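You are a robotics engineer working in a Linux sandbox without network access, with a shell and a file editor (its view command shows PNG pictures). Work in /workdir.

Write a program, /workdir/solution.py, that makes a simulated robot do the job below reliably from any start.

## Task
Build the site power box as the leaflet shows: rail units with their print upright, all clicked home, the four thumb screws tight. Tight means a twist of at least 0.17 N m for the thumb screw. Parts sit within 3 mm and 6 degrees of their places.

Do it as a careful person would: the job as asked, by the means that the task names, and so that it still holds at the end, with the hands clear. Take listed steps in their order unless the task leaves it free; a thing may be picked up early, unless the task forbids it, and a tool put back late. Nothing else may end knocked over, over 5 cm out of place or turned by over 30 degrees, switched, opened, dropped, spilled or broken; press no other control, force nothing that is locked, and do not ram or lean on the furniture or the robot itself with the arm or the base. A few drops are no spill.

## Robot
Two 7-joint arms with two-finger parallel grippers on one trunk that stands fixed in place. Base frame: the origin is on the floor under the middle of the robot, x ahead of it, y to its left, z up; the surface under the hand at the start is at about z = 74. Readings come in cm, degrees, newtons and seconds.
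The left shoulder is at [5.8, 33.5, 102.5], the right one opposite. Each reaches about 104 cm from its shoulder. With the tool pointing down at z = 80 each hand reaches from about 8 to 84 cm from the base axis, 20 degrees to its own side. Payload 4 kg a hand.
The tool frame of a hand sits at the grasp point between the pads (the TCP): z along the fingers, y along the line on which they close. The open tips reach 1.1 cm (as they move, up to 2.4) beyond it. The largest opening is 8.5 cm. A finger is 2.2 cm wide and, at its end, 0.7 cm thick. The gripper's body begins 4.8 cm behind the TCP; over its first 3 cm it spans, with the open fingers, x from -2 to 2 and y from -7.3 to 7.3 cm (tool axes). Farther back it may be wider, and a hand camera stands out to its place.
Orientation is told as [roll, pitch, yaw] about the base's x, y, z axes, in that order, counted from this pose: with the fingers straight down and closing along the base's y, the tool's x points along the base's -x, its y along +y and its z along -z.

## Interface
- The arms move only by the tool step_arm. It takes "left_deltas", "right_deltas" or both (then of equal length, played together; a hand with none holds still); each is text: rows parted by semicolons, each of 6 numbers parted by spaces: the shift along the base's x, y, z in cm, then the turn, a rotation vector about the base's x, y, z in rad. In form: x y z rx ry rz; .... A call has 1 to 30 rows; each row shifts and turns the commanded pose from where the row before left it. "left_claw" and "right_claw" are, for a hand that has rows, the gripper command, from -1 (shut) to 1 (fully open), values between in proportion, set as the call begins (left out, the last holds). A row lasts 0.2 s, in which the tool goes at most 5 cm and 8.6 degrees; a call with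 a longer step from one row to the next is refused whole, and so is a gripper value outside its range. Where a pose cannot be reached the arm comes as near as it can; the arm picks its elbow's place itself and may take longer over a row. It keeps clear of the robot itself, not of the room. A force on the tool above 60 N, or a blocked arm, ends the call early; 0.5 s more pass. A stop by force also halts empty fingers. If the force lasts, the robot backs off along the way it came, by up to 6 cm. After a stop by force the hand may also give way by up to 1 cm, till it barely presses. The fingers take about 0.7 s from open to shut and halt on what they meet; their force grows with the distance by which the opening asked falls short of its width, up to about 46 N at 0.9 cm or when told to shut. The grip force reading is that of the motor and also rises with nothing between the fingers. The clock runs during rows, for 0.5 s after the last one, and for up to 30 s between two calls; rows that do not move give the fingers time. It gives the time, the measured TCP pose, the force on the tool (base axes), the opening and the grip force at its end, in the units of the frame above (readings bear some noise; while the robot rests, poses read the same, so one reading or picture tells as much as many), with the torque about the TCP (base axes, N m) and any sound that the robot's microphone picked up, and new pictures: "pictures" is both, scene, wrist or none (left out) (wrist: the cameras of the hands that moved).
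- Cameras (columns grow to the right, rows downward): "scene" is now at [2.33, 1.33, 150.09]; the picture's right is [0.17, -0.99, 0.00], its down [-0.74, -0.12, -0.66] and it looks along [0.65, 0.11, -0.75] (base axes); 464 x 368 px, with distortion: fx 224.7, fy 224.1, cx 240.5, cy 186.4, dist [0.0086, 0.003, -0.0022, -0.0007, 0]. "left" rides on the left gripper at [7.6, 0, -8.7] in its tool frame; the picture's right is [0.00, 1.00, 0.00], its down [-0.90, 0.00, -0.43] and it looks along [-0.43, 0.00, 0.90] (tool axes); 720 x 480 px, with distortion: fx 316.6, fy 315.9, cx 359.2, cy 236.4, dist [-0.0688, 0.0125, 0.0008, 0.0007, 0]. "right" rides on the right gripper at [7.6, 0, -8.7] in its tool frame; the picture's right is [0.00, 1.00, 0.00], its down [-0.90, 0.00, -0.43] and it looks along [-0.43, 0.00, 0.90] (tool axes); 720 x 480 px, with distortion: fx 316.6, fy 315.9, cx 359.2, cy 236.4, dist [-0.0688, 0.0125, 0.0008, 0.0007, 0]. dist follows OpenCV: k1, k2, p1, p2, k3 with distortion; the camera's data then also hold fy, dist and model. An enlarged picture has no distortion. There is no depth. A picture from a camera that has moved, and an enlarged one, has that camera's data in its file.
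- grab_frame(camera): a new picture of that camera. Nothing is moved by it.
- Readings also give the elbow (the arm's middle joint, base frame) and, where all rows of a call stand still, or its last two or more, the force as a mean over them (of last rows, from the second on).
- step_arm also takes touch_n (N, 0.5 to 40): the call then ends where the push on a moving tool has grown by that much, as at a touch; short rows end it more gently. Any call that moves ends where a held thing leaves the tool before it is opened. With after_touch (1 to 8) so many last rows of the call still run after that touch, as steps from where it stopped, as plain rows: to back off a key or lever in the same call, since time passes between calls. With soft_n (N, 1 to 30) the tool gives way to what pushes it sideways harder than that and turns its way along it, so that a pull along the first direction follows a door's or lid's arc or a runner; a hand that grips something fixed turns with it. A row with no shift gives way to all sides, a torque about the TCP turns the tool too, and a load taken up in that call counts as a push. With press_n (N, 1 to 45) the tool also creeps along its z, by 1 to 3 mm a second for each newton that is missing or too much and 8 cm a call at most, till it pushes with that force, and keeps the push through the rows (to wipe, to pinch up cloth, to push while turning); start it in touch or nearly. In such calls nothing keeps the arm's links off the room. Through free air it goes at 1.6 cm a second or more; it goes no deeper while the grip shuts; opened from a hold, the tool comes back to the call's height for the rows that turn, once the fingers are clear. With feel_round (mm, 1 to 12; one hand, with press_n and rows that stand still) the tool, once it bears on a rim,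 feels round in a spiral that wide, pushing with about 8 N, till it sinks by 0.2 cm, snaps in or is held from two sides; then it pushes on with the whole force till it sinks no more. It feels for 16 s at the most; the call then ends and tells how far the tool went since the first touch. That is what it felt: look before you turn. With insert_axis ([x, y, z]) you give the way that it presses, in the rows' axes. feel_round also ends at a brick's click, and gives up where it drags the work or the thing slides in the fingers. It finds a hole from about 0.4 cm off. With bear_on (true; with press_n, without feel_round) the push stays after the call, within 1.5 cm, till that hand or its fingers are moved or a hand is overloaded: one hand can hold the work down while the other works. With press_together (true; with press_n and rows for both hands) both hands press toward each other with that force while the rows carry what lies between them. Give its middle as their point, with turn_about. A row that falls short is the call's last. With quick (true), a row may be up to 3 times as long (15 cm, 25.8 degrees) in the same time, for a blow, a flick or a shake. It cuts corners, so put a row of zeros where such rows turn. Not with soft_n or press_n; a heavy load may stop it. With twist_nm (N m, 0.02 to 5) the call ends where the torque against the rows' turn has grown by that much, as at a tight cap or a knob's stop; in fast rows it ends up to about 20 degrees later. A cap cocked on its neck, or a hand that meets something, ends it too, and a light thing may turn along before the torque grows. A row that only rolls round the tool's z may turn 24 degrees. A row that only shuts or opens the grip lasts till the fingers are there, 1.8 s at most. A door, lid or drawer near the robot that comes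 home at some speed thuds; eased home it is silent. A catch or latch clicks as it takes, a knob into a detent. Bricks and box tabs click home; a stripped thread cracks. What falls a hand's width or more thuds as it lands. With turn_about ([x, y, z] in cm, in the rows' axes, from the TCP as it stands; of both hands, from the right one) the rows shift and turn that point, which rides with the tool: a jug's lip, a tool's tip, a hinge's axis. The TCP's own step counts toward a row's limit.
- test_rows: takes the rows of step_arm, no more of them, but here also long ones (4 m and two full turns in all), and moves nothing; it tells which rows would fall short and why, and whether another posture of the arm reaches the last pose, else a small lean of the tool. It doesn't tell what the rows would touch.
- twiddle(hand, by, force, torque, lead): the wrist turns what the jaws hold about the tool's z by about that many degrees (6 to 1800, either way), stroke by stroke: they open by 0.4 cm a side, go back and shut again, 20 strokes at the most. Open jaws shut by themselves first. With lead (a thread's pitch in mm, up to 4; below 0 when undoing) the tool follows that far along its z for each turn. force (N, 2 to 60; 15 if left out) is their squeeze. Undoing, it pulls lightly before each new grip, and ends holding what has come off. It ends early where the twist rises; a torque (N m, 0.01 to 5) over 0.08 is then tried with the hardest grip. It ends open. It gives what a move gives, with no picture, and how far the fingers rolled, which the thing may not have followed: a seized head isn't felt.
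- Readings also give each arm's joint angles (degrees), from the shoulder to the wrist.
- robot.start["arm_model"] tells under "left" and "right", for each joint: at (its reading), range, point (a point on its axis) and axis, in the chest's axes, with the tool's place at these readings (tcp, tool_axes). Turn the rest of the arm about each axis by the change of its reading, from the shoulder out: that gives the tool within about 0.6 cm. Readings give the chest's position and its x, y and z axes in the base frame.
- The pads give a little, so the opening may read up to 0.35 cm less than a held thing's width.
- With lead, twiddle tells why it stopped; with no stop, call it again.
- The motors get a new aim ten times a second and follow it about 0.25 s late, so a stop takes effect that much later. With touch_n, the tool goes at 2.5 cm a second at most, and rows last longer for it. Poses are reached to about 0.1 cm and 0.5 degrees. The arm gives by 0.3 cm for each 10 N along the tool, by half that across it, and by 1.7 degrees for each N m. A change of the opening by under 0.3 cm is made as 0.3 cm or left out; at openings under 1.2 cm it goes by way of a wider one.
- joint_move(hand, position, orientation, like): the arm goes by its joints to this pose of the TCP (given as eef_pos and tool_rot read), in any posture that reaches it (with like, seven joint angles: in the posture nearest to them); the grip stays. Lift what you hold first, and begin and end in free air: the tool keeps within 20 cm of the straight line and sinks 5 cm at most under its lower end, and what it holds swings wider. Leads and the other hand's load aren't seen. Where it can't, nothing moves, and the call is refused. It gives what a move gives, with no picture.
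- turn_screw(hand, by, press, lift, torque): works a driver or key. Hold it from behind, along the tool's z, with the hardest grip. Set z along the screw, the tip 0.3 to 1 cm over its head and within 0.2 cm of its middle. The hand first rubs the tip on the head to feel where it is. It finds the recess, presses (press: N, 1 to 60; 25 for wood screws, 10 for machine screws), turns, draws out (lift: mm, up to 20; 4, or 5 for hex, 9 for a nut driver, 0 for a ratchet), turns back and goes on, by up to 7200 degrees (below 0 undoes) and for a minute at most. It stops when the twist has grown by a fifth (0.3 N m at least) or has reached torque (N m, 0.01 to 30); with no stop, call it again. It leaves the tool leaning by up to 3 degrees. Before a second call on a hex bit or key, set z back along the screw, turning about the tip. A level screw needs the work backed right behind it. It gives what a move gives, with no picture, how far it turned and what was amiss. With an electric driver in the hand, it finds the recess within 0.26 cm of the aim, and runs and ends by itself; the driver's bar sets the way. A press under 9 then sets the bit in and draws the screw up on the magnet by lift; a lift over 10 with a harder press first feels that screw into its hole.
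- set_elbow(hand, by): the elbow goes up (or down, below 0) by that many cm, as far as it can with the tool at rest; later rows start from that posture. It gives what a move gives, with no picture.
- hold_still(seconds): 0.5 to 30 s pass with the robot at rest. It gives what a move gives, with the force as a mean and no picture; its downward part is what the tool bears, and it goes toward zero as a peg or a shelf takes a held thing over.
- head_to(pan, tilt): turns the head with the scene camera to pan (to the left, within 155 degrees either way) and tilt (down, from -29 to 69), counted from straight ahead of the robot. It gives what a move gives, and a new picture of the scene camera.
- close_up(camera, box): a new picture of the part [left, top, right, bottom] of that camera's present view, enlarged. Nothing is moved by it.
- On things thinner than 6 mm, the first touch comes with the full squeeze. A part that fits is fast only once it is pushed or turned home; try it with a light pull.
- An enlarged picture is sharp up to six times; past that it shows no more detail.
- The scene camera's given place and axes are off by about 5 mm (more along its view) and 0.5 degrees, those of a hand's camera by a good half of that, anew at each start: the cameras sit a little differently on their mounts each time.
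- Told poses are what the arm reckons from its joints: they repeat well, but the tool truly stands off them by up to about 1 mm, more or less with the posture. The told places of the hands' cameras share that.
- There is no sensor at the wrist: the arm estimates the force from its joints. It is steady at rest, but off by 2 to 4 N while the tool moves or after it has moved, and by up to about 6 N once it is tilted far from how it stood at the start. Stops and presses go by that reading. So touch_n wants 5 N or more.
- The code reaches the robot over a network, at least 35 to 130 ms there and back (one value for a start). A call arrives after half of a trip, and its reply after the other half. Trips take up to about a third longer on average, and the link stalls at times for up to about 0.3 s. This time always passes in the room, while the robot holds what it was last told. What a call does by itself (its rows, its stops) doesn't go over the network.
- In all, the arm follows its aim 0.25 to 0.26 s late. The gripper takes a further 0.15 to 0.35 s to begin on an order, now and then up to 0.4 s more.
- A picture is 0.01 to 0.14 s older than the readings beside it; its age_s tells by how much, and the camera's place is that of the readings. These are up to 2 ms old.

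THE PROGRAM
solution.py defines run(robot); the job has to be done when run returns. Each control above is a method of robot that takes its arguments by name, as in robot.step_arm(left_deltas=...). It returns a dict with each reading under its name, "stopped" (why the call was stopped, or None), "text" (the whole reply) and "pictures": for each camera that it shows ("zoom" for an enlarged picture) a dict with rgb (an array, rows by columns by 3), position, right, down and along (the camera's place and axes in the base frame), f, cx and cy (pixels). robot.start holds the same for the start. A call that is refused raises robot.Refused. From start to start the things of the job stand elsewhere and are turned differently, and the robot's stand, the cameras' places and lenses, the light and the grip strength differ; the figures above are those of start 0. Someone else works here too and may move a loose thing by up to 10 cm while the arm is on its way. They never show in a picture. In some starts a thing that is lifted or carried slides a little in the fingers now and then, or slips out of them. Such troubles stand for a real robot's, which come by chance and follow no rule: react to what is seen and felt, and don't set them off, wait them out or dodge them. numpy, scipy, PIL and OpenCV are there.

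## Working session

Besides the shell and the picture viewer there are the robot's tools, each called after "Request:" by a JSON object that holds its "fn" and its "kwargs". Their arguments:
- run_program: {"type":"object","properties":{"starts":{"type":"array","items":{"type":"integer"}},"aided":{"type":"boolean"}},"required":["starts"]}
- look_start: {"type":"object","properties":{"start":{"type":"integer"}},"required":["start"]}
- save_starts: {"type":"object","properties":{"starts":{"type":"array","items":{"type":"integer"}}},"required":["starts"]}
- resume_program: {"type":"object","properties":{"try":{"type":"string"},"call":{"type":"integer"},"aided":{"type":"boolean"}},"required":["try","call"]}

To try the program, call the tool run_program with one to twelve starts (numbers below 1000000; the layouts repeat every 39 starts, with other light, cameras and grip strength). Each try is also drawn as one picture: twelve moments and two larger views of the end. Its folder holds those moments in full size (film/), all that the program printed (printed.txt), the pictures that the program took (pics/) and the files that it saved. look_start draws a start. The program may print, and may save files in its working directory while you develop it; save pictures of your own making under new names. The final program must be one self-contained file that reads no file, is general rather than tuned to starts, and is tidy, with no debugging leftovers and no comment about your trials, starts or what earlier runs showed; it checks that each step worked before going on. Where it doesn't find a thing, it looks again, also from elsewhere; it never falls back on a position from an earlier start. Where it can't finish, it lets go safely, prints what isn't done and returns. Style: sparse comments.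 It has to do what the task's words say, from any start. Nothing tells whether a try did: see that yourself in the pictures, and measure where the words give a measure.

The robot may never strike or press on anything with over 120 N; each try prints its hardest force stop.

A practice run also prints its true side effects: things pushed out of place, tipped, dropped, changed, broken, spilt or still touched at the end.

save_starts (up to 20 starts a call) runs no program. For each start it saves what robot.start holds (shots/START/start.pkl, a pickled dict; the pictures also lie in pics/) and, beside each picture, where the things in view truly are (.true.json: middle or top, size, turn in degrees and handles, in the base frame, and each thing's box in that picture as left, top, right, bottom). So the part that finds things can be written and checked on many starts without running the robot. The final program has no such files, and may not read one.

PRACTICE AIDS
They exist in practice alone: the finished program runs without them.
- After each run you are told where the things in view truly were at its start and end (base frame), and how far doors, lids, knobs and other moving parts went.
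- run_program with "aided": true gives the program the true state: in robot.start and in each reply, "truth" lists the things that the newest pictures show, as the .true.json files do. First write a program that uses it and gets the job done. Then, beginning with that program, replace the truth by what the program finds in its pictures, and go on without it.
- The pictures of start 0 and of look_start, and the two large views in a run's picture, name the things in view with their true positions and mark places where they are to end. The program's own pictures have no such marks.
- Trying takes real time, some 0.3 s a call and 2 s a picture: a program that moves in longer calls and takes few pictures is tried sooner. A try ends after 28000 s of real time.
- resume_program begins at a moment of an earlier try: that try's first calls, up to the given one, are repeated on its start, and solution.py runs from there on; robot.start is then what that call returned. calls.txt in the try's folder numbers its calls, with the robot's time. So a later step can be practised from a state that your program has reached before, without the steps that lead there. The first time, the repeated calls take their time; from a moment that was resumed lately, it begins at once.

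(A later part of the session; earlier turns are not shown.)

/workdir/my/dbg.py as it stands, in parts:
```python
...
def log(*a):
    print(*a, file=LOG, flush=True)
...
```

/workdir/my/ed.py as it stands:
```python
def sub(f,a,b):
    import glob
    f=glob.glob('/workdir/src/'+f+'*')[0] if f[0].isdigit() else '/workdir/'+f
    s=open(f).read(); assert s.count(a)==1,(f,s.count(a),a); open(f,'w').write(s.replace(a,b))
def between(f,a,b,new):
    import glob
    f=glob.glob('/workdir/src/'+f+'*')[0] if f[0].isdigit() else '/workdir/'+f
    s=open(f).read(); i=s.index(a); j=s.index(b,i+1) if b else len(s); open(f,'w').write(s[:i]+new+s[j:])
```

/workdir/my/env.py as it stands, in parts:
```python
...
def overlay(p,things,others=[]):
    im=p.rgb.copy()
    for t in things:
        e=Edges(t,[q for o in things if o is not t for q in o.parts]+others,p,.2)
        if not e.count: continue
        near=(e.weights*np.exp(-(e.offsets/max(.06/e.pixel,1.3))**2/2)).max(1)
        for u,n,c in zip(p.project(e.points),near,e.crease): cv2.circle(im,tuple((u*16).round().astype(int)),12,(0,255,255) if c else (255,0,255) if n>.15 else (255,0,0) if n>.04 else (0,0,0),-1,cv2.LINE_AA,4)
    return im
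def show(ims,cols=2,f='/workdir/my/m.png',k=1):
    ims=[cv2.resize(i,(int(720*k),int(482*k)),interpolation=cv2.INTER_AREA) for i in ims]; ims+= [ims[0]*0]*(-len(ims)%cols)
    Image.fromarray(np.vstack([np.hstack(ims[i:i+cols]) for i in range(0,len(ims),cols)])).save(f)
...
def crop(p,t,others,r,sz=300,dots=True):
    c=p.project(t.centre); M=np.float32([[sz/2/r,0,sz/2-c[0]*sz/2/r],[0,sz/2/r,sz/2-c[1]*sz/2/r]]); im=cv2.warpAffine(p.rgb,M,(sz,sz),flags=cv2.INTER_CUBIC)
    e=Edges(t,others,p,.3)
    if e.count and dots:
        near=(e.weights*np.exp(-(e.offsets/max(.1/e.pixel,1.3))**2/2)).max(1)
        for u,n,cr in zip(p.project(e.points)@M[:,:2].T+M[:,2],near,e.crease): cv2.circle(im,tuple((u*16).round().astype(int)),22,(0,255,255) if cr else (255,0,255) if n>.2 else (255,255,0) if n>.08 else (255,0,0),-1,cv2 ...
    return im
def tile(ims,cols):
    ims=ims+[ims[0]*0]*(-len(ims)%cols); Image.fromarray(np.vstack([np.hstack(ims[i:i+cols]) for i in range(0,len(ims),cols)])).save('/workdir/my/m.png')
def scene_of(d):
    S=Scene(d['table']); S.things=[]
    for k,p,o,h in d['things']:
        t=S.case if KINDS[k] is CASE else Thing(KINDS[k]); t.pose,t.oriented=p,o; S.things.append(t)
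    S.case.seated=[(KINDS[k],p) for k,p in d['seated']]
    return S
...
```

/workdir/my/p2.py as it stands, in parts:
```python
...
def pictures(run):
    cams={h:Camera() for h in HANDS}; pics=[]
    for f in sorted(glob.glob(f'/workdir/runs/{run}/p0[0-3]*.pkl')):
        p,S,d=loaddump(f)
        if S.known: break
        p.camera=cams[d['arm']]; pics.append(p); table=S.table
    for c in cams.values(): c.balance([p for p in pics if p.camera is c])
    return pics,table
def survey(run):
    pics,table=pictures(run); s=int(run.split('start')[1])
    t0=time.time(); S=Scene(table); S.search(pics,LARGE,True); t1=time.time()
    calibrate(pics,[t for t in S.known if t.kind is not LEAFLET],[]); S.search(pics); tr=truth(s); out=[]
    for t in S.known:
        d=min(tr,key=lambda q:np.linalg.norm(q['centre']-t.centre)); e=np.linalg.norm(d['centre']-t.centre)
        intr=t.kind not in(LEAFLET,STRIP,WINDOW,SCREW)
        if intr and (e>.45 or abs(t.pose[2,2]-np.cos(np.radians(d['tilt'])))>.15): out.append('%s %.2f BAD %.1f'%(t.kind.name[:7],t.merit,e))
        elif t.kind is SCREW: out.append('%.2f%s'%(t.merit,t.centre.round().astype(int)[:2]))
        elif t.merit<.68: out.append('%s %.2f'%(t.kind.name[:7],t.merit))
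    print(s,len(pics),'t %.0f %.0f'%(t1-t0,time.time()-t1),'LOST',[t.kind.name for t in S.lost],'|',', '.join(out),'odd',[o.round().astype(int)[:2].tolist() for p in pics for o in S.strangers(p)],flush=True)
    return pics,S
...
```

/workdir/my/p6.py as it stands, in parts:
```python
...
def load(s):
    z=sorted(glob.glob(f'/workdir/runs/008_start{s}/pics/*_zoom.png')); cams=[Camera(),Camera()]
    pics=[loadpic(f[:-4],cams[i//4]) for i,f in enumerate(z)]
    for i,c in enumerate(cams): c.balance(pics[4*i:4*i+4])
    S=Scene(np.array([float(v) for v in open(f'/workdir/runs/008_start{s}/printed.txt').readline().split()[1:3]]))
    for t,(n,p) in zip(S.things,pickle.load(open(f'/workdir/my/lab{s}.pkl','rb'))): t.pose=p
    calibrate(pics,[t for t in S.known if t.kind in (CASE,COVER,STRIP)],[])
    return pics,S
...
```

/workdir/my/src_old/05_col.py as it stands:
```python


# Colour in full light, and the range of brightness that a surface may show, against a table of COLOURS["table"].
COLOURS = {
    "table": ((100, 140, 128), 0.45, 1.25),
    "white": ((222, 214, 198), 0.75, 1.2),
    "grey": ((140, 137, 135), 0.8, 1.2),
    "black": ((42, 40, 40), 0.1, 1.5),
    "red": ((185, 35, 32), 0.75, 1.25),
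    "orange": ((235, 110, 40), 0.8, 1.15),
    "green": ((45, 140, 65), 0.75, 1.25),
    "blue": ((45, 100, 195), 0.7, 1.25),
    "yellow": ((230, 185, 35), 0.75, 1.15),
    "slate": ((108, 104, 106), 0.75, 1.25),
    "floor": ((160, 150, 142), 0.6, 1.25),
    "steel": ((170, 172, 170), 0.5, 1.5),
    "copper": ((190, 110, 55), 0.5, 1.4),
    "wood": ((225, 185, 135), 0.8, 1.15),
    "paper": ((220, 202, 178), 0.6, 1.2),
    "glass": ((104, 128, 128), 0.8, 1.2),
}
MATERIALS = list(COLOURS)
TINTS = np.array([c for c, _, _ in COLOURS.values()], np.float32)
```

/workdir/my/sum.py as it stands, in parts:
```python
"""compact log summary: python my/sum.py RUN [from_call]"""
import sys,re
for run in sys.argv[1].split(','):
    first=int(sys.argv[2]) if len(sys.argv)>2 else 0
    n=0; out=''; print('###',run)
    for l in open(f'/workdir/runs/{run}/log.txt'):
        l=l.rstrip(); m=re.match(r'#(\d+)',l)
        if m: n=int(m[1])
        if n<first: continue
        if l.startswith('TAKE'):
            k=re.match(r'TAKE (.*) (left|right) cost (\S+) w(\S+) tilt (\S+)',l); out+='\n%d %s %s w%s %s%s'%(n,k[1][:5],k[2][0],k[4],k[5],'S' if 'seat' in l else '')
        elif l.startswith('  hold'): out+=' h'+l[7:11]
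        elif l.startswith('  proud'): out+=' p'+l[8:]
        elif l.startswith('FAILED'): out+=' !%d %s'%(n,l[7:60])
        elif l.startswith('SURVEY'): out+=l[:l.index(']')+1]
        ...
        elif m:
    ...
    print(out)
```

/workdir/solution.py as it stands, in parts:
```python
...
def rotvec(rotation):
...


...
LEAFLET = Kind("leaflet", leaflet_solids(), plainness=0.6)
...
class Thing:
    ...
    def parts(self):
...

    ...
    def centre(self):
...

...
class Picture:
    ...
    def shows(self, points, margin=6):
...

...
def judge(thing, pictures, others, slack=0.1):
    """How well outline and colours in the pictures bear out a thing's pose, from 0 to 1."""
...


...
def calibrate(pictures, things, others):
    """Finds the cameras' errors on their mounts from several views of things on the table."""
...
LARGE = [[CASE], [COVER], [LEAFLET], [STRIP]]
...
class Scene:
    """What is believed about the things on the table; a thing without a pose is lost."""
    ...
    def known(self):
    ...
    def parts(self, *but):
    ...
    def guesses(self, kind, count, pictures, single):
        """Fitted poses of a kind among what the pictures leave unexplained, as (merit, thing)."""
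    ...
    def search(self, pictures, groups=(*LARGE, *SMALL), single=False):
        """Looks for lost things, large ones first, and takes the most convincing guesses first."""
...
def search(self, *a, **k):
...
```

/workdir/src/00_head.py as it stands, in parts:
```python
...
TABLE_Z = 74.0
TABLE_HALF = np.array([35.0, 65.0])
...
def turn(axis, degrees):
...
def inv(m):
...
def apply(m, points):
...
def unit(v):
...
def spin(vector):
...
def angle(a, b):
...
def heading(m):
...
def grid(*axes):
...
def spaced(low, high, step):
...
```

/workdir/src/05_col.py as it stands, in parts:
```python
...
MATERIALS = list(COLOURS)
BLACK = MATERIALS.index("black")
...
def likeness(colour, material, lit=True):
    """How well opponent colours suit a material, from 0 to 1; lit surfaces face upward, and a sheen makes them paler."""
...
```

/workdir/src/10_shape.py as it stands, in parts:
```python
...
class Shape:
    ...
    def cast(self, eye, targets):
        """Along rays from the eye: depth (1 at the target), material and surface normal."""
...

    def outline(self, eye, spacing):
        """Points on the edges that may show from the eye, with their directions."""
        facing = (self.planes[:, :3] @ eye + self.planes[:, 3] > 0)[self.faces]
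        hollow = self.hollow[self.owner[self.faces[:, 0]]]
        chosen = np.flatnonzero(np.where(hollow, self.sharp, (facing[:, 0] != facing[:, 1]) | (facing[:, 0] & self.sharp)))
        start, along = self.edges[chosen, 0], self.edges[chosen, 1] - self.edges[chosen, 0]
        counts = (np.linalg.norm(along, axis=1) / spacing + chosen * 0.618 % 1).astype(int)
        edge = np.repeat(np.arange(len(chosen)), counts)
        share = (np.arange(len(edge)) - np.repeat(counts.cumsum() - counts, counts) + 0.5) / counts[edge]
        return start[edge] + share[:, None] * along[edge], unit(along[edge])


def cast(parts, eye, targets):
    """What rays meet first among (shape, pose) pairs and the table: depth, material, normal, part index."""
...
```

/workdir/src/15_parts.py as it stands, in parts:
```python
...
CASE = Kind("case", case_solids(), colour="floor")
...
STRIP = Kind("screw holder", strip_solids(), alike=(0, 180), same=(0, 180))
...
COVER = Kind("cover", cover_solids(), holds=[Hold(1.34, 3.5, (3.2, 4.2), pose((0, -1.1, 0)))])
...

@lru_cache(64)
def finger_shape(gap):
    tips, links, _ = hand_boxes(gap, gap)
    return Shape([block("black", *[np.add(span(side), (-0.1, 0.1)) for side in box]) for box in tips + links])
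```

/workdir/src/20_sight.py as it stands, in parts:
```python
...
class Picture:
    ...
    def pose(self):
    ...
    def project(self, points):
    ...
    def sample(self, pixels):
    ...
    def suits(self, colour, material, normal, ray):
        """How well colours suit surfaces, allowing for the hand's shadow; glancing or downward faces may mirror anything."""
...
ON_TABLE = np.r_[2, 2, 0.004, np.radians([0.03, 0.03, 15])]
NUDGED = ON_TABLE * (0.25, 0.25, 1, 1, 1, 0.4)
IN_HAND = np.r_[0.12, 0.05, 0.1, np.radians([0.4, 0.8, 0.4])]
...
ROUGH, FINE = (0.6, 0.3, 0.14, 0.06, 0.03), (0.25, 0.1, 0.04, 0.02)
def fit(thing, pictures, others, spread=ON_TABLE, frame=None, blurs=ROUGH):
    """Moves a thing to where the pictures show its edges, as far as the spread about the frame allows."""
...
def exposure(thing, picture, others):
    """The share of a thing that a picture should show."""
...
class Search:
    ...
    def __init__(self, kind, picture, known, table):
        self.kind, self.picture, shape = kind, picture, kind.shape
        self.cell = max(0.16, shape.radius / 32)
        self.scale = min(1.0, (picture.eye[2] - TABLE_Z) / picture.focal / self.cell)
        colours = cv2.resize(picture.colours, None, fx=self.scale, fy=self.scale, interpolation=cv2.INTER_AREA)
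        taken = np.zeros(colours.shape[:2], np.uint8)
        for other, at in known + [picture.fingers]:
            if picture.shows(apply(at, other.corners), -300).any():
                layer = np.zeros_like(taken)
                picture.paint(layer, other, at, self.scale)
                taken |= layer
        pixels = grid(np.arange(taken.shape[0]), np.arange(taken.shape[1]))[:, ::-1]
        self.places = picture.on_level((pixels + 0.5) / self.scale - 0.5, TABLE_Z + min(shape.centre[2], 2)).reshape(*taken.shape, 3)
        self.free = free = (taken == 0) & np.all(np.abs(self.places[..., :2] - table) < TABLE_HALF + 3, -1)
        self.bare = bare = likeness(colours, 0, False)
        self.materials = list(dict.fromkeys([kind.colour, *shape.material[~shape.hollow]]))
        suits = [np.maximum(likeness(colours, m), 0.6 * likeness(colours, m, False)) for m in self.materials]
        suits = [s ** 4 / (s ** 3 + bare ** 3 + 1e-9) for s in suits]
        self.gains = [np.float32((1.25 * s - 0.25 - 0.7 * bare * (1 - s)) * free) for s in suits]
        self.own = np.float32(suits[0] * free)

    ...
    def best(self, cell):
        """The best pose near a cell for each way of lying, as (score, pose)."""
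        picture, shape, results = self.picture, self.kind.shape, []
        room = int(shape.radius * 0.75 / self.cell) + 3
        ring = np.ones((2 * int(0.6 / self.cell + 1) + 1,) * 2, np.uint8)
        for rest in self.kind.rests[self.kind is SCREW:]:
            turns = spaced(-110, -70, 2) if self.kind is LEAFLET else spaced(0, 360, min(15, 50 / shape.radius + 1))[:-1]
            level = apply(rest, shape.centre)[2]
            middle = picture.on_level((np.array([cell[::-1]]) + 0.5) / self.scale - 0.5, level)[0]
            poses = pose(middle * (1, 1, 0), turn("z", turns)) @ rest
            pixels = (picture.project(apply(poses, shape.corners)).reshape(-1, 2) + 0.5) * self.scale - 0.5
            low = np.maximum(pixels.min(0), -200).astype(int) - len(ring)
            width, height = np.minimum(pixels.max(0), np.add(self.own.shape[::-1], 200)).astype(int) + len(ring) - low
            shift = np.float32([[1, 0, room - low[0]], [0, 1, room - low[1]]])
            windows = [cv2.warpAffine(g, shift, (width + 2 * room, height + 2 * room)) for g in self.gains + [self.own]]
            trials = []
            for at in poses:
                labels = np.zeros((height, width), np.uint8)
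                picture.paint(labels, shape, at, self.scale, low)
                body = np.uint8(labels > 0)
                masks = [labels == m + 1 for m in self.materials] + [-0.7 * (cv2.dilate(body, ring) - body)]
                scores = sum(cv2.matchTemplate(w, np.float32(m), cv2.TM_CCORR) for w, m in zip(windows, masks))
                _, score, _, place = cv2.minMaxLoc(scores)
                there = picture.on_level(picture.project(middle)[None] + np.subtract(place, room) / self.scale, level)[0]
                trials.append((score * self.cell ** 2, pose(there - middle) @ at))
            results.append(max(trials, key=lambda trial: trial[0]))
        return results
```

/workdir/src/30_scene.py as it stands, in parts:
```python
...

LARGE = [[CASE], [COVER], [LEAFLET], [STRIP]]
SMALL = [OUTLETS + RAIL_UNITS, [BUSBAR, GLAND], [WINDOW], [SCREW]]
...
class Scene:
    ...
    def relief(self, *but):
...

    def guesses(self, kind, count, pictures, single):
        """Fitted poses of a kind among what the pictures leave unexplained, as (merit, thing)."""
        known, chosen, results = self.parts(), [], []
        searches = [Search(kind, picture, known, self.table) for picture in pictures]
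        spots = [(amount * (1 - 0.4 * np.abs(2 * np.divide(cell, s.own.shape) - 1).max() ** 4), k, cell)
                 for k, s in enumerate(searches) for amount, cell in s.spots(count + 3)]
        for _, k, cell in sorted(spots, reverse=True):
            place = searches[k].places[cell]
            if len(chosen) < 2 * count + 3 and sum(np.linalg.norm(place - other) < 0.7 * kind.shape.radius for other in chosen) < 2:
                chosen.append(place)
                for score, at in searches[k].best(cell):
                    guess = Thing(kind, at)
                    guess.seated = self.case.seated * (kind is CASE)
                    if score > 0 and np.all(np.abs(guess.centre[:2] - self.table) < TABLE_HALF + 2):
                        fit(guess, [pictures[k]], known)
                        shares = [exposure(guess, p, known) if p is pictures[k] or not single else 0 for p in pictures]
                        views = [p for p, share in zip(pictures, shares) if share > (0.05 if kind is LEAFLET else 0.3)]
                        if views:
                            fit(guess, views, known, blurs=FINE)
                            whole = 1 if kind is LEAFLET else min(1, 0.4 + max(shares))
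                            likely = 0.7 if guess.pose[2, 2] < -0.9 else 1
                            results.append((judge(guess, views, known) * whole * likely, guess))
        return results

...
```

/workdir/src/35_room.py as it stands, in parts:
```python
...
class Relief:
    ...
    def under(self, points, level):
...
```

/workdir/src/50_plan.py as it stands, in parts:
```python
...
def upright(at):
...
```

```bash
cd /workdir; cat > my/b3.py <<'E'
exec(open('/workdir/my/p2.py').read().split("if __name__")[0])
pics,table=pictures('018_start55')
d=pickle.load(open(sorted(glob.glob('runs/018_start55/s[0-9]*.pkl'))[0],'rb')); S0=scene_of(d)
print([a[1] for a in d['arms']],[c.gain for c in dict.fromkeys(p.camera for p in pics)])
S=Scene(table); S.search(pics,LARGE,True)
print([(t.kind.name,round(t.merit,2),t.centre.round(1)) for t in S.known])
for t in S0.known[:3]: print(t.kind.name,t.centre.round(1),[round(float(judge(t,[p],S0.parts(t),.5)),2) for p in pics if p.shows(t.centre,-200)])
for m,g in S.guesses(LEAFLET,1,pics,True): print(round(m,2),g.centre.round(1))
calibrate(pics,[t for t in S.known if t.kind is not LEAFLET],[])
for c in dict.fromkeys(p.camera for p in pics): print(c.correction[:3,3].round(2),np.degrees(rotvec(c.correction[:3,:3])).round(2))
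for a in d['arms'][::-1]: print(a[0][:3,3].round(2),np.degrees(rotvec(a[0][:3,:3])).round(2))
E
python my/b3.py; diff <(sed -n '/^COLOURS/,/^}/p' solution.py) <(sed -n '/^COLOURS/,/^}/p' src/05_col.py)
```

```text
[array([0.8503937, 0.8695652, 0.8986486], dtype=float32), array([1.0093458, 1.1111112, 1.1769911], dtype=float32)] [array([1.0093458, 1.1111112, 1.1769911], dtype=float32), array([0.8503937, 0.8695652, 0.8986486], dtype=float32)]
[('case', np.float64(0.93), array([58.6, 23.2, 76.7])), ('screw holder', np.float64(0.91), array([40.5, 13.3, 74.8])), ('cover', np.float64(0.9), array([61.6, 58. , 76.2]))]
case [58.9 23.1 76.7] [0.88, 0.95, 0.9, 0.94, 0.91, 0.9, 0.94, 0.96, 0.97]
leaflet [87.3 17.  87.3] [0.67, 0.59]
screw holder [40.7 13.2 74.8] [0.98, 0.0, 0.0, 0.92, 0.95, 0.0, 0.0, 0.0, 0.96, 0.94]
0.23 [84.9 12.4 87.3]
0.23 [85.5 13.4 87.3]
[-0.06 -0.07 -0.51] [-0.08  0.14 -0.09]
[-0.04 -0.09  0.54] [ 0.23  0.22 -0.29]
[-0.15 -0.02 -0.55] [-0.03  0.23 -0.12]
[-0.05 -0.11  0.52] [ 0.18  0.2  -0.32]
3,4c3,4
<     "glass": ((61, 74, 72), (77, 93, 91), (145, 175, 172)),
<     "white": ((70, 78, 74), (195, 192, 182), (255, 255, 247)),
---
>     "glass": ((56, 73, 73), (74, 93, 93), (141, 173, 173)),
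>     "white": ((66, 71, 66), (190, 187, 176), (255, 255, 247)),
7c7
<     "black": ((8, 8, 8), (15, 15, 15), (80, 78, 74)),
---
>     "black": ((8, 8, 8), (15, 15, 15), (90, 86, 81)),
11c11
<     "wood": ((75, 58, 36), (200, 168, 125), (265, 235, 182)),
---
>     "wood": ((45, 40, 24), (195, 168, 125), (265, 235, 182)),
14c14
<     "red": ((55, 18, 15), (160, 34, 30), (230, 68, 58)),
---
>     "red": ((42, 19, 16), (160, 34, 30), (230, 68, 58)),
```

```bash
cd /workdir; for r in 40 44 47 48 50 52 53 55; do python my/sum.py 018_start$r | sed -n 2,3p | tr '\n' ' ' | cut -c1-600; echo; done
```

```text
 search@28 thumb:- search@30 thumb:- search@32 thumb:- search@34 thumb:- search@36 thumb:- search@38 thumb:- search@40 thumb:- search@42 thumb:- search@44 thumb:- search@47 thumb:- search@49 thumb:0.81[ 39 -22  75]SURVEY lost [] 51 cable l w3.4 0/0S h0.46 p0.04 p-0.08 

 search@28 suppl:0.86[ 73 -31  77] circu:0.81[64 -9 77]SURVEY lost [] 29 cable l w3.4 0/0S h0.50 p-0.04 p-0.07 

 search@28 thumb:0.74[37 29 75]SURVEY lost [] 29 cable l w3.4 15/15S h0.47 p0.00 p-0.06 

 search@28 thumb:0.77[40 18 75] thumb:- search@30 thumb:- search@32 thumb:- search@34 thumb:- search@36 thumb:- search@38 thumb:- search@40 thumb:- search@42 thumb:- search@44 thumb:- search@47 thumb:- search@49 thumb:0.65[ 41 -10  75]SURVEY lost [] 51 cable l w3.4 0/0S h0.46 p-0.02 p-0.07 lost@65 cover 0.22 search@67 cover:- search@69 cover:- search@71 cover:- search@73 cover:0.60[62 49 76] 

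 search@31 cable:- search@33 cable:0.72[34 23 76]SURVEY lost [] 34 cable l w3.4 15/15S h0.74 p-0.02 p-0.03 

 search@28 leafl:- busba:0.75[42 16 75] circu:- thumb:- search@30 leafl:- circu:0.96[ 56 -20  77] thumb:- search@32 leafl:- thumb:0.68[ 36 -20  75] search@34 leafl:- search@36 leafl:0.73[91 13 87]SURVEY lost [] 37 cable l w3.4 0/0S h0.46 p0.03 p0.01 

 search@31 thumb:0.64[31 24 75]SURVEY lost [] 33 cable r w3.4 0/0S h0.49 p-0.02 p-0.06 

 J search@32 leafl:- cable:- suppl:0.81[ 43 -21  75] thumb:- search@34 leafl:- cable:- thumb:- search@36 leafl:- cable:- thumb:- search@38 leafl:- cable:- thumb:0.63[99  0 75] search@40 leafl:0.76[87 17 87] cable:- search@42 cable:- search@44 cable:0.93[34 26 76]SURVEY lost [] 45 cable l w3.4 15/15S h0.60 p0.01 p-0.07 
```

```bash
cd /workdir; cat > my/p3.py <<'E'
exec(open('/workdir/my/p2.py').read().split("if __name__")[0])
ims=[]
for s in sys.argv[1:]:
    run='018_start'+s; pics,table=pictures(run)
    d=pickle.load(open(sorted(glob.glob(f'runs/{run}/s[0-9]*.pkl'))[0],'rb')); S0=scene_of(d)
    for c,a in zip(dict.fromkeys(p.camera for p in pics),d['arms'][::-1]): c.correction=a[0]
    S=Scene(table)
    for t,u in zip(S.things,S0.things):
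        if t.kind in (CASE,COVER,STRIP): t.pose=u.pose
    S.search(pics)
    for t in S0.known:
        if not any(u.kind is t.kind and np.linalg.norm(u.centre-t.centre)<1 for u in S.known):
            o=S0.parts(t); ex=[exposure(t,p,o) for p in pics]; ks=[k for k in range(len(pics)) if ex[k]>.1]
            print(s,t.kind.name,t.centre.round(),'up' if upright(t.pose) else '',[(k,round(float(ex[k]),1),round(float(judge(t,[pics[k]],o)),2)) for k in ks],[(round(float(m),2),g.centre.round().astype(int).tolist()) for m,g in S.guesses(t.kind,1,pics,False) if np.linalg.norm(g.centre-t.centre)<8][:4])
            for k in sorted(ks,key=lambda k:-ex[k])[:2]: ims.append(crop(pics[k],t,o,90 if t.kind is not LEAFLET else 400,240))
pickle.dump(ims,open('/tmp/i%s.pkl'%sys.argv[1],'wb'))
E
export OMP_NUM_THREADS=1 OPENBLAS_NUM_THREADS=1; (python my/p3.py 55 44 47 > /tmp/a.txt 2>&1 & python my/p3.py 48 50 52 53 > /tmp/b.txt 2>&1; wait); cat /tmp/a.txt /tmp/b.txt; python - <<'E'
exec(open('/workdir/my/env.py').read())
tile(pickle.load(open('/tmp/i55.pkl','rb'))+pickle.load(open('/tmp/i48.pkl','rb')),8)
E
```

```text
55 leaflet [87. 17. 87.] up [(3, 0.1, 0.48), (8, 0.1, 0.58)] [(0.17, [86, 13, 87]), (0.13, [86, 13, 87])]
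55 cable gland [34. 26. 76.] up [(4, 0.5, 0.62), (5, 1.0, 0.79), (10, 0.3, 0.45)] []
55 busbar [35. 11. 75.] up [(0, 1.0, 0.89), (4, 0.8, 0.92), (5, 1.0, 0.92), (9, 1.0, 0.86), (10, 0.7, 0.88)] []
55 circuit breaker [ 50. -10.  77.] up [(0, 1.0, 0.84), (1, 0.3, 0.94), (2, 0.5, 0.74), (3, 0.5, 0.83)] []
55 thumb screw [ 54. -16.  75.]  [(0, 1.0, 0.87), (1, 1.0, 0.89), (2, 1.0, 0.79), (3, 1.0, 0.74)] [(0.43, [52, -11, 75]), (0.22, [53, -10, 76])]
55 thumb screw [ 45. -14.  75.]  [(0, 1.0, 0.91), (1, 1.0, 0.71)] [(0.43, [52, -11, 75])]
55 thumb screw [33. -6. 75.]  [(0, 1.0, 0.62)] []
55 thumb screw [99.  0. 75.]  [] []
44 leaflet [97. 11. 87.] up [(3, 0.2, 0.94), (8, 0.2, 0.66)] [(0.14, [94, 10, 87]), (0.15, [94, 12, 87])]
44 busbar [48. 19. 75.] up [(0, 1.0, 0.64), (4, 1.0, 0.82), (5, 1.0, 0.82), (6, 0.1, 0.78), (9, 0.3, 0.93), (10, 1.0, 0.84)] []
44 supply lamp [ 73. -31.  77.] up [(0, 0.8, 0.83), (1, 0.9, 0.57), (2, 1.0, 0.6), (3, 1.0, 0.92)] []
44 circuit breaker [64. -9. 77.] up [(0, 1.0, 0.93), (1, 1.0, 0.82), (2, 0.8, 0.61), (3, 0.8, 0.8), (9, 0.2, 0.77), (10, 0.3, 0.32)] []
47 leaflet [84. 13. 87.] up [(3, 0.2, 0.04), (8, 0.2, 0.33)] [(0.18, [84, 13, 87]), (0.23, [84, 14, 87])]
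47 cable gland [36. 37. 76.] up [(5, 1.0, 0.79), (6, 1.0, 0.96)] []
47 busbar [37.  7. 75.] up [(0, 1.0, 0.81), (4, 0.3, 0.59), (5, 0.9, 0.92), (9, 0.9, 0.91), (10, 0.3, 0.84)] []
47 thumb screw [32.  4. 75.]  [(0, 1.0, 0.84), (5, 1.0, 0.87)] []
47 thumb screw [37. 29. 75.]  [(4, 0.8, 0.55), (5, 1.0, 0.74), (6, 0.1, 0.84), (10, 0.9, 0.6)] []
48 leaflet [90. 16. 87.] up [(3, 0.1, 0.27), (8, 0.2, 0.02)] [(0.1, [90, 15, 87]), (0.27, [90, 16, 87])]
48 cable gland [41. 28. 76.] up [(4, 0.5, 0.77), (5, 1.0, 0.78), (6, 1.0, 0.9)] []
48 busbar [48. 21. 75.] up [(4, 1.0, 0.66), (5, 1.0, 0.76), (6, 0.4, 0.78), (9, 0.5, 0.8), (10, 1.0, 0.79)] []
48 circuit breaker [49. -2. 77.] up [(0, 1.0, 0.91), (4, 0.5, 0.85), (5, 0.6, 0.83), (9, 1.0, 0.86), (10, 0.7, 0.71)] []
48 thumb screw [40. 18. 75.]  [(4, 1.0, 0.65), (5, 1.0, 0.76), (10, 1.0, 0.66)] []
48 thumb screw [ 41. -10.  75.]  [(0, 1.0, 0.75), (9, 0.7, 0.55)] []
50 cable gland [34. 23. 76.] up [(6, 1.0, 0.8), (7, 1.0, 0.85)] [(0.5, [34, 23, 76])]
50 thumb screw [40.  6. 75.]  [(4, 0.2, 0.66), (5, 0.6, 0.55), (6, 1.0, 0.84), (11, 0.5, 0.71)] []
52 leaflet [91. 13. 87.] up [(3, 0.2, 0.39), (8, 0.2, 0.6)] []
52 circuit breaker [ 56. -20.  77.] up [(0, 1.0, 0.92), (1, 1.0, 0.75), (2, 0.5, 0.63), (3, 0.4, 0.92)] []
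52 thumb screw [ 36. -20.  75.]  [(0, 1.0, 0.71), (1, 0.9, 0.75)] []
53 thumb screw [31. 24. 75.]  [(6, 1.0, 0.74), (7, 1.0, 0.79)] []
```

View /workdir/my/m.png

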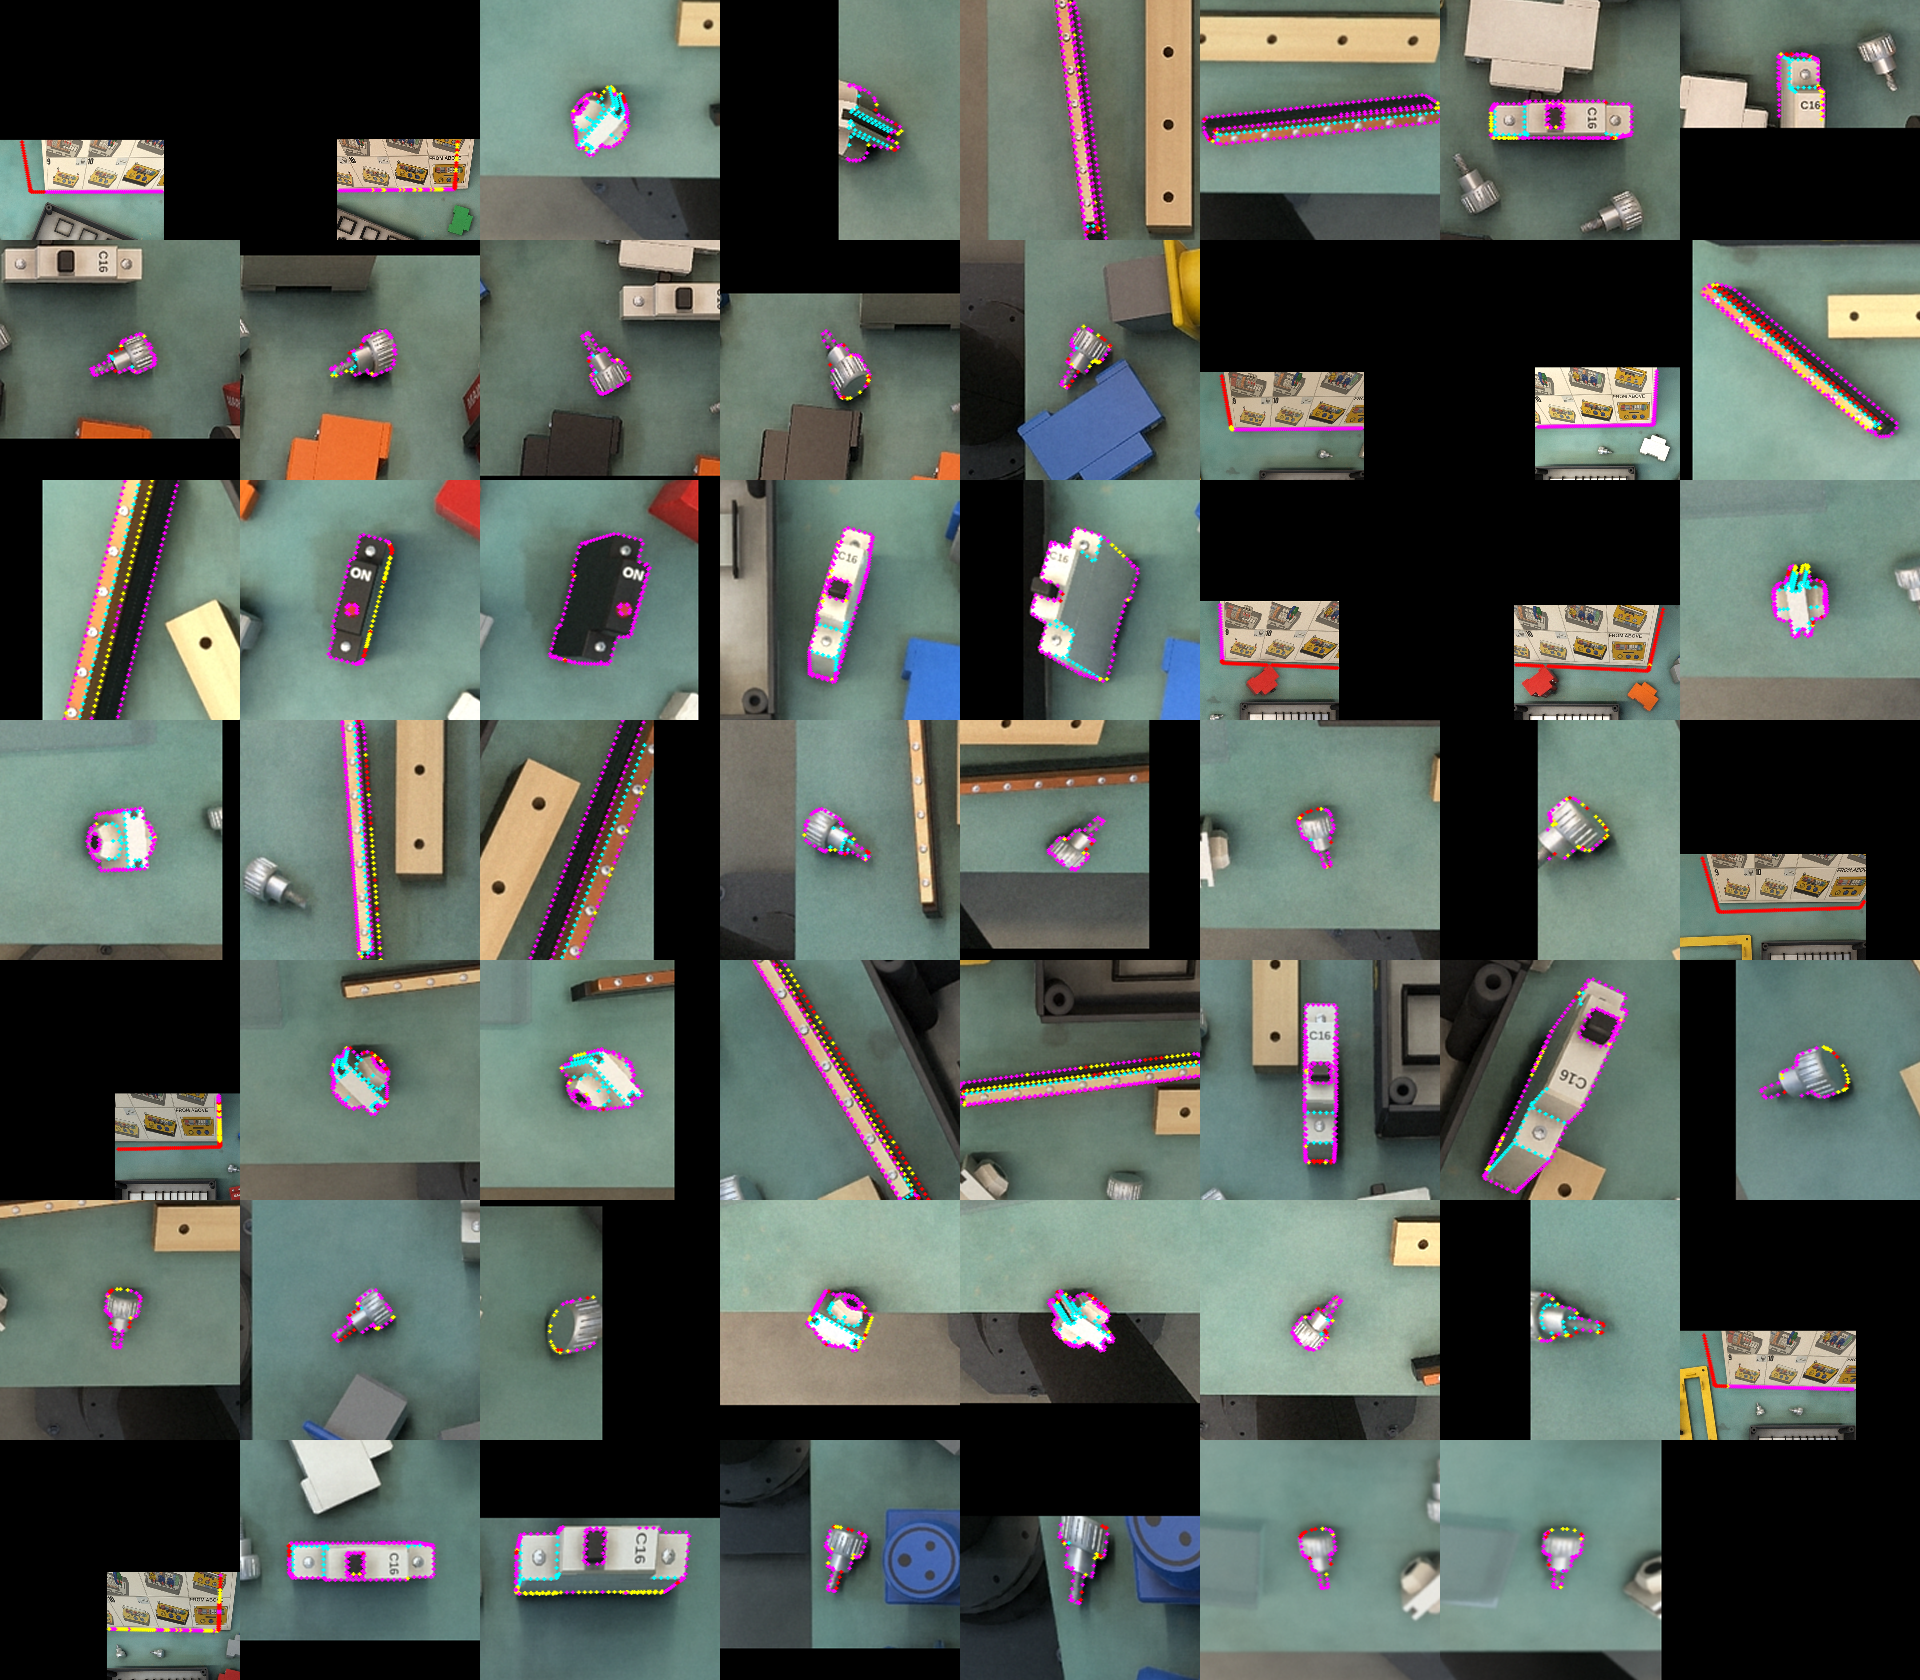

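```bash
cd /workdir/my; python - <<'E'
from ed import *
sub('10','''    def outline(self, eye, spacing):''','''    @lru_cache(64)
    def surface(self, count):
        """About count points spread over the outside, with their materials and normals."""
        random, found = np.random.default_rng(0), []
        for direction in unit(random.normal(size=(40, 3))):
            eye, targets = self.centre + 50 * self.radius * direction, self.centre + self.radius * random.uniform(-1, 1, (count, 3))
            depth, material, normal = self.cast(eye, targets)
            hit = np.isfinite(depth)
            found.append((eye + depth[hit, None] * (targets[hit] - eye), material[hit], normal[hit]))
        points, material, normal = map(np.concatenate, zip(*found))
        chosen = random.permutation(len(points))[:count]
        return np.float32(points[chosen]), material[chosen], np.float32(normal[chosen])

    def outline(self, eye, spacing):''')
s=open('../src/20_sight.py').read().rstrip()+'''


class Evidence:
    """For each pixel of some pictures: how much better a kind's materials explain it than the things known."""
    STEP = 4

    def __init__(self, kind, pictures, known):
        self.kind, self.pictures, self.maps = kind, pictures, []
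        for picture in pictures:
            size = picture.size // self.STEP
            colours = cv2.resize(picture.colours[:size[1] * self.STEP, :size[0] * self.STEP], tuple(size), interpolation=cv2.INTER_AREA)
            rays = picture.rays((grid(np.arange(size[1]), np.arange(size[0]))[:, ::-1] + 0.5) * self.STEP - 0.5)
            chunks = [cast(known + [picture.fingers], picture.eye, picture.eye + 20 * part) for part in np.array_split(rays, 8)]
            depth, material, normal, _ = [np.concatenate(v).reshape(*size[::-1], *v[0].shape[1:]) for v in zip(*chunks)]
            brightest = np.full(len(MATERIALS), 255.0)
            for m in np.unique(material[material != BLACK]):
                brightest[m] = 1.1 * np.percentile(colours[material == m, 0], 75)
            usual = 0
            for shift in ((0, 0), (0, 1), (0, -1), (1, 0), (-1, 0)):
                m, n = np.roll(material, shift, (0, 1)), np.roll(normal, shift, (0, 1))
                glare = np.maximum(colours[..., 0] / brightest[m] - 1, 0) / 0.12
                usual = np.maximum(usual, picture.suits(colours, m, n, rays.reshape(n.shape)) * np.exp(-glare ** 2 / 2))
            gains = np.zeros((len(MATERIALS), *size[::-1]), np.float32)
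            for m in set(kind.shape.material) - {-1}:
                gains[m] = np.log((np.maximum(likeness(colours, m), 0.6 * likeness(colours, m, False)) + 0.1) / (usual + 0.1))
            self.maps.append((gains, np.float32(20 * depth)))

    def lookup(self, picture, points, depth):
        """The cells of points in a picture, and whether nothing known hides them there."""
        local = apply(np.float32(inv(picture.pose)), points).astype(np.float32)
        cells = (local[..., :2] / np.maximum(local[..., 2:], 1) * picture.focal + picture.middle + 0.5) / self.STEP
        columns, rows = [np.clip(cells[..., k], 0, depth.shape[1 - k] - 1).astype(int) for k in (0, 1)]
        return rows, columns, (np.abs(cells[..., 0] - columns) < 1) & (np.abs(cells[..., 1] - rows) < 1) & (local[..., 2] < depth[rows, columns] + 0.6)

    def scores(self, poses, count=250):
        points, material, normal = self.kind.shape.surface(count)
        placed, total = apply(poses, points), 0
        for picture, (gains, depth) in zip(self.pictures, self.maps):
            rows, columns, shown = self.lookup(picture, placed, depth)
            facing = unit(apply(inv(poses), picture.eye[None])[:, 0] - self.kind.shape.centre) @ normal.T
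            total += np.mean(gains[material, rows, columns] * shown * np.maximum(facing, 0), 1)
        return total

    def spots(self, places, count):
        """The places around which most of the kind's colour goes unexplained."""
        amounts, radius = 0, self.kind.shape.radius
        for picture, (gains, depth) in zip(self.pictures, self.maps):
            size = 0.4 * radius * picture.focal / self.STEP / np.linalg.norm(places.mean(0) - picture.eye)
            rows, columns, shown = self.lookup(picture, places, depth)
            amounts += np.sqrt(cv2.GaussianBlur(np.maximum(gains[self.kind.colour], 0), (0, 0), size)[rows, columns] * shown)
        for _ in range(count):
            yield (best := places[amounts.argmax()])
            amounts *= np.linalg.norm(places - best, axis=1) > radius

    def poses(self, spot, relief, count=3):
        """Different likely poses near a spot, with any turn, found by breeding random ones that rest on the relief."""
        shape, random = self.kind.shape, np.random.default_rng(0)
        turns = Rotation.random(4000, random).as_matrix()
        middles = spot + 0.2 * shape.radius * random.normal(size=(4000, 3))
        for spread in (0.3, 0.25, 0.2, 0.15, 0.1, 0.07, 0.05, 0):
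            poses = pose(middles - turns @ shape.centre, turns)
            points = apply(poses, shape.surface(250)[0])
            sunk = relief.under(points, 0) - points[..., 2]
            scores = self.scores(poses) - 2 * np.clip(sunk - 0.3, 0, 1).mean(1) - 0.05 * np.maximum(-0.5 - sunk.max(1), 0)
            kept = []
            while len(kept) < (60 if spread else count) and np.isfinite(scores.max()):
                kept.append(k := scores.argmax())
                near = np.linalg.norm(middles - middles[k], axis=1) < (spread or 0.3) * shape.radius
                scores[near & (angle(turns, turns[k]) < (100 * spread or 25))] = -np.inf
            parents = np.r_[kept, np.repeat(kept, np.linspace(40, 10, len(kept)).astype(int))]
            steps = spread * random.normal(size=(2, len(parents), 3)) * (np.arange(len(parents)) >= len(kept))[:, None]
            turns, middles = spin(steps[0]) @ turns[parents], middles[parents] + 0.4 * shape.radius * steps[1]
        return poses[kept]
'''
open('../src/20_sight.py','w').write(s)
sub('20','''            turns = spaced(-110, -70, 2) if self.kind is LEAFLET else spaced(0, 360, min(15, 50 / shape.radius + 1))[:-1]
''','''            turns = spaced(0, 360, min(15, 50 / shape.radius + 1))[:-1]
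''')
sub('20','< TABLE_HALF + 3, -1)','< TABLE_HALF - 0.3, -1)')
sub('20','NUDGED = ','ANYHOW = np.r_[0.8, 0.8, 0.8, np.radians([12, 12, 12])]\nNUDGED = ')
sub('30','LARGE = [[CASE], [COVER], [LEAFLET], [STRIP]]','LARGE = [[CASE], [COVER], [STRIP]]')
sub('30','''share > (0.05 if kind is LEAFLET else 0.3)]''','''share > 0.3]''')
sub('30','''                            whole = 1 if kind is LEAFLET else min(1, 0.4 + max(shares))
                            likely = 0.7 if guess.pose[2, 2] < -0.9 else 1
                            results.append((judge(guess, views, known) * whole * likely, guess))''','''                            likely = min(1, 0.4 + max(shares)) * (0.7 if guess.pose[2, 2] < -0.9 else 1)
                            results.append((judge(guess, views, known) * likely, guess))''')
sub('30','''    def guesses(self, kind''','''    def align(self, pictures):
        """Corrects the table's middle by where the pictures show its edges."""
        offsets = spaced(-6, 6, 0.2)
        for axis in (0, 1):
            rim = grid(*[(-half, half) if k == axis else spaced(6 - half, half - 6, 2) for k, half in enumerate(TABLE_HALF)], [0])
            along, scores = np.eye(3)[axis], 0
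            points = np.r_[self.table, TABLE_Z] + rim + offsets[:, None, None] * along
            for picture in pictures:
                for reach in (-0.6, -0.2, 0.2, 0.6):
                    bare = likeness(picture.sample(picture.project(points + reach * np.sign(rim) * along)), 0)
                    scores -= np.sign(reach) * np.sum(bare * picture.shows(points, 15), 1)
            self.table[axis] += offsets[scores.argmax()]

    def find_leaflet(self, pictures):
        """The leaflet stands on the far half of the table and faces the robot."""
        places = np.r_[self.table, TABLE_Z] + grid(spaced(0, 25, 0.7), spaced(-40, 40, 1.0), [0])
        poses, evidence = pose(places, turn("z", -90)), Evidence(LEAFLET, pictures, self.parts())
        leaflet = next(t for t in self.things if t.kind is LEAFLET)
        leaflet.pose = poses[np.concatenate([evidence.scores(part, 1500) for part in np.array_split(poses, 10)]).argmax()]
        fit(leaflet, pictures, self.parts(leaflet), blurs=(1.0, *ROUGH))
        leaflet.merit = judge(leaflet, pictures, self.parts(leaflet))

    def guesses(self, kind''')
E
cd ..; sed -i 's/S=Scene(table); S.search(pics,LARGE,True); t1=time.time()/S=Scene(table); t00=table.copy(); S.align(pics); S.search(pics,LARGE,True); t1=time.time()/; s/calibrate(pics,\[t for t in S.known if t.kind is not LEAFLET\],\[\]); S.search(pics);/calibrate(pics,S.known,[]); S.find_leaflet(pics); print(t00,S.table.round(1),"leaf",(S.things[1].pose[:2,3]-S.table).round(1),round(heading(S.things[1].pose),1),round(S.things[1].merit,2),end=" "); S.search(pics);/' my/p2.py; export OMP_NUM_THREADS=1 OPENBLAS_NUM_THREADS=1; (python my/p2.py 55 40 44 47 > /tmp/a.txt 2>&1 & python my/p2.py 48 50 52 53 > /tmp/b.txt 2>&1; wait); cat /tmp/a.txt /tmp/b.txt
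```

```text
[63.5 14.5] [63.5 15.3] leaf [14.5 -2.8] -89.2 0.66 55 11 t 7 42 LOST [] | leaflet 0.66, earth l 0.67, 0.85[ 45 -14], 0.81[ 54 -16], 0.69[41 37], 0.65[33 -6] odd []
[69.5  5.5] [68.9  4.9] leaf [13.6  2.6] -89.4 0.69 40 11 t 7 40 LOST [] | 0.86[ 39 -22], 0.86[72  7], 0.85[71 29], 0.77[37  1] odd []
[74.5  9.5] [74.3 10.3] leaf [13.   0.5] -89.4 0.68 44 11 t 8 40 LOST [] | 0.90[43  1], 0.88[65 29], 0.84[79  5], 0.82[ 48 -20] odd []
[64.5 16.5] [63.9 15.3] leaf [12.1 -1.6] -91.1 0.66 47 11 t 8 38 LOST [] | leaflet 0.66, 0.84[59 36], 0.82[32  4], 0.79[55 -3], 0.53[36 29] odd []
[67.5  9.5] [69.1 10.7] leaf [13.9  5. ] -89.6 0.64 48 11 t 7 41 LOST [] | leaflet 0.64, 0.84[ 74 -10], 0.81[40  1], 0.75[ 41 -10], 0.71[40 18] odd []
[68.5 -4.5] [68.9 -5.1] leaf [9.2 9. ] -93.9 0.68 50 12 t 8 43 LOST [] | 0.82[73 -1], 0.79[49 -5], 0.74[40  6], 0.74[ 39 -20] odd []
[68.5  9.5] [69.1 10.5] leaf [12.4 -0.8] -91.4 0.69 52 11 t 12 34 LOST [] | 0.85[ 36 -20], 0.82[75 22], 0.80[74 11], 0.74[ 49 -20] odd []
[58.5  4.5] [58.9  5.9] leaf [9.3 4.9] -88.7 0.67 53 12 t 8 42 LOST [] | leaflet 0.67, 0.88[62 -2], 0.76[36 16], 0.76[31 24], 0.74[ 33 -18], window 0.66 odd []
```

```bash
cd /workdir; cat > my/b3.py <<'E'
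exec(open('/workdir/my/p2.py').read().split("if __name__")[0])
ims=[]
for s in ('50','55','48'):
    run='018_start'+s; pics,table=pictures(run)
    d=pickle.load(open(sorted(glob.glob(f'runs/{run}/s[0-9]*.pkl'))[0],'rb')); S0=scene_of(d)
    for c,a in zip(dict.fromkeys(p.camera for p in pics),d['arms'][::-1]): c.correction=a[0]
    S=Scene(table); S.align(pics)
    for t,u in zip(S.things,S0.things):
        if t.kind in (CASE,COVER,STRIP): t.pose=u.pose
    t0=time.time(); S.find_leaflet(pics); L=S.things[1]; print(time.time()-t0,L.pose[:3,3],heading(L.pose),S0.things[1].pose[:3,3])
    ks=sorted(range(len(pics)),key=lambda k:-exposure(L,pics[k],[]))[:2]
    E=Evidence(LEAFLET,[pics[k] for k in ks],S.parts(L))
    for k,(g,dep) in zip(ks,E.maps): ims+=[overlay(pics[k],[L]),np.repeat(np.uint8(np.clip(128+50*g[LEAFLET.colour],0,255))[...,None],3,2)]
show(ims,4,k=.6)
E
python my/b3.py
```

```text
4.72889256477356 [78.12288318  3.88579754 74.00365337] -93.87613096331681 [78.06833309  3.82669103 74.        ]
3.551547050476074 [78.00469086 12.5158911  73.99755992] -89.19109675993549 [77.80441557 16.89373472 74.        ]
3.8289361000061035 [82.94623928 15.70017236 73.99724082] -89.57699348867193 [80.72743328 15.91335061 74.        ]
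```

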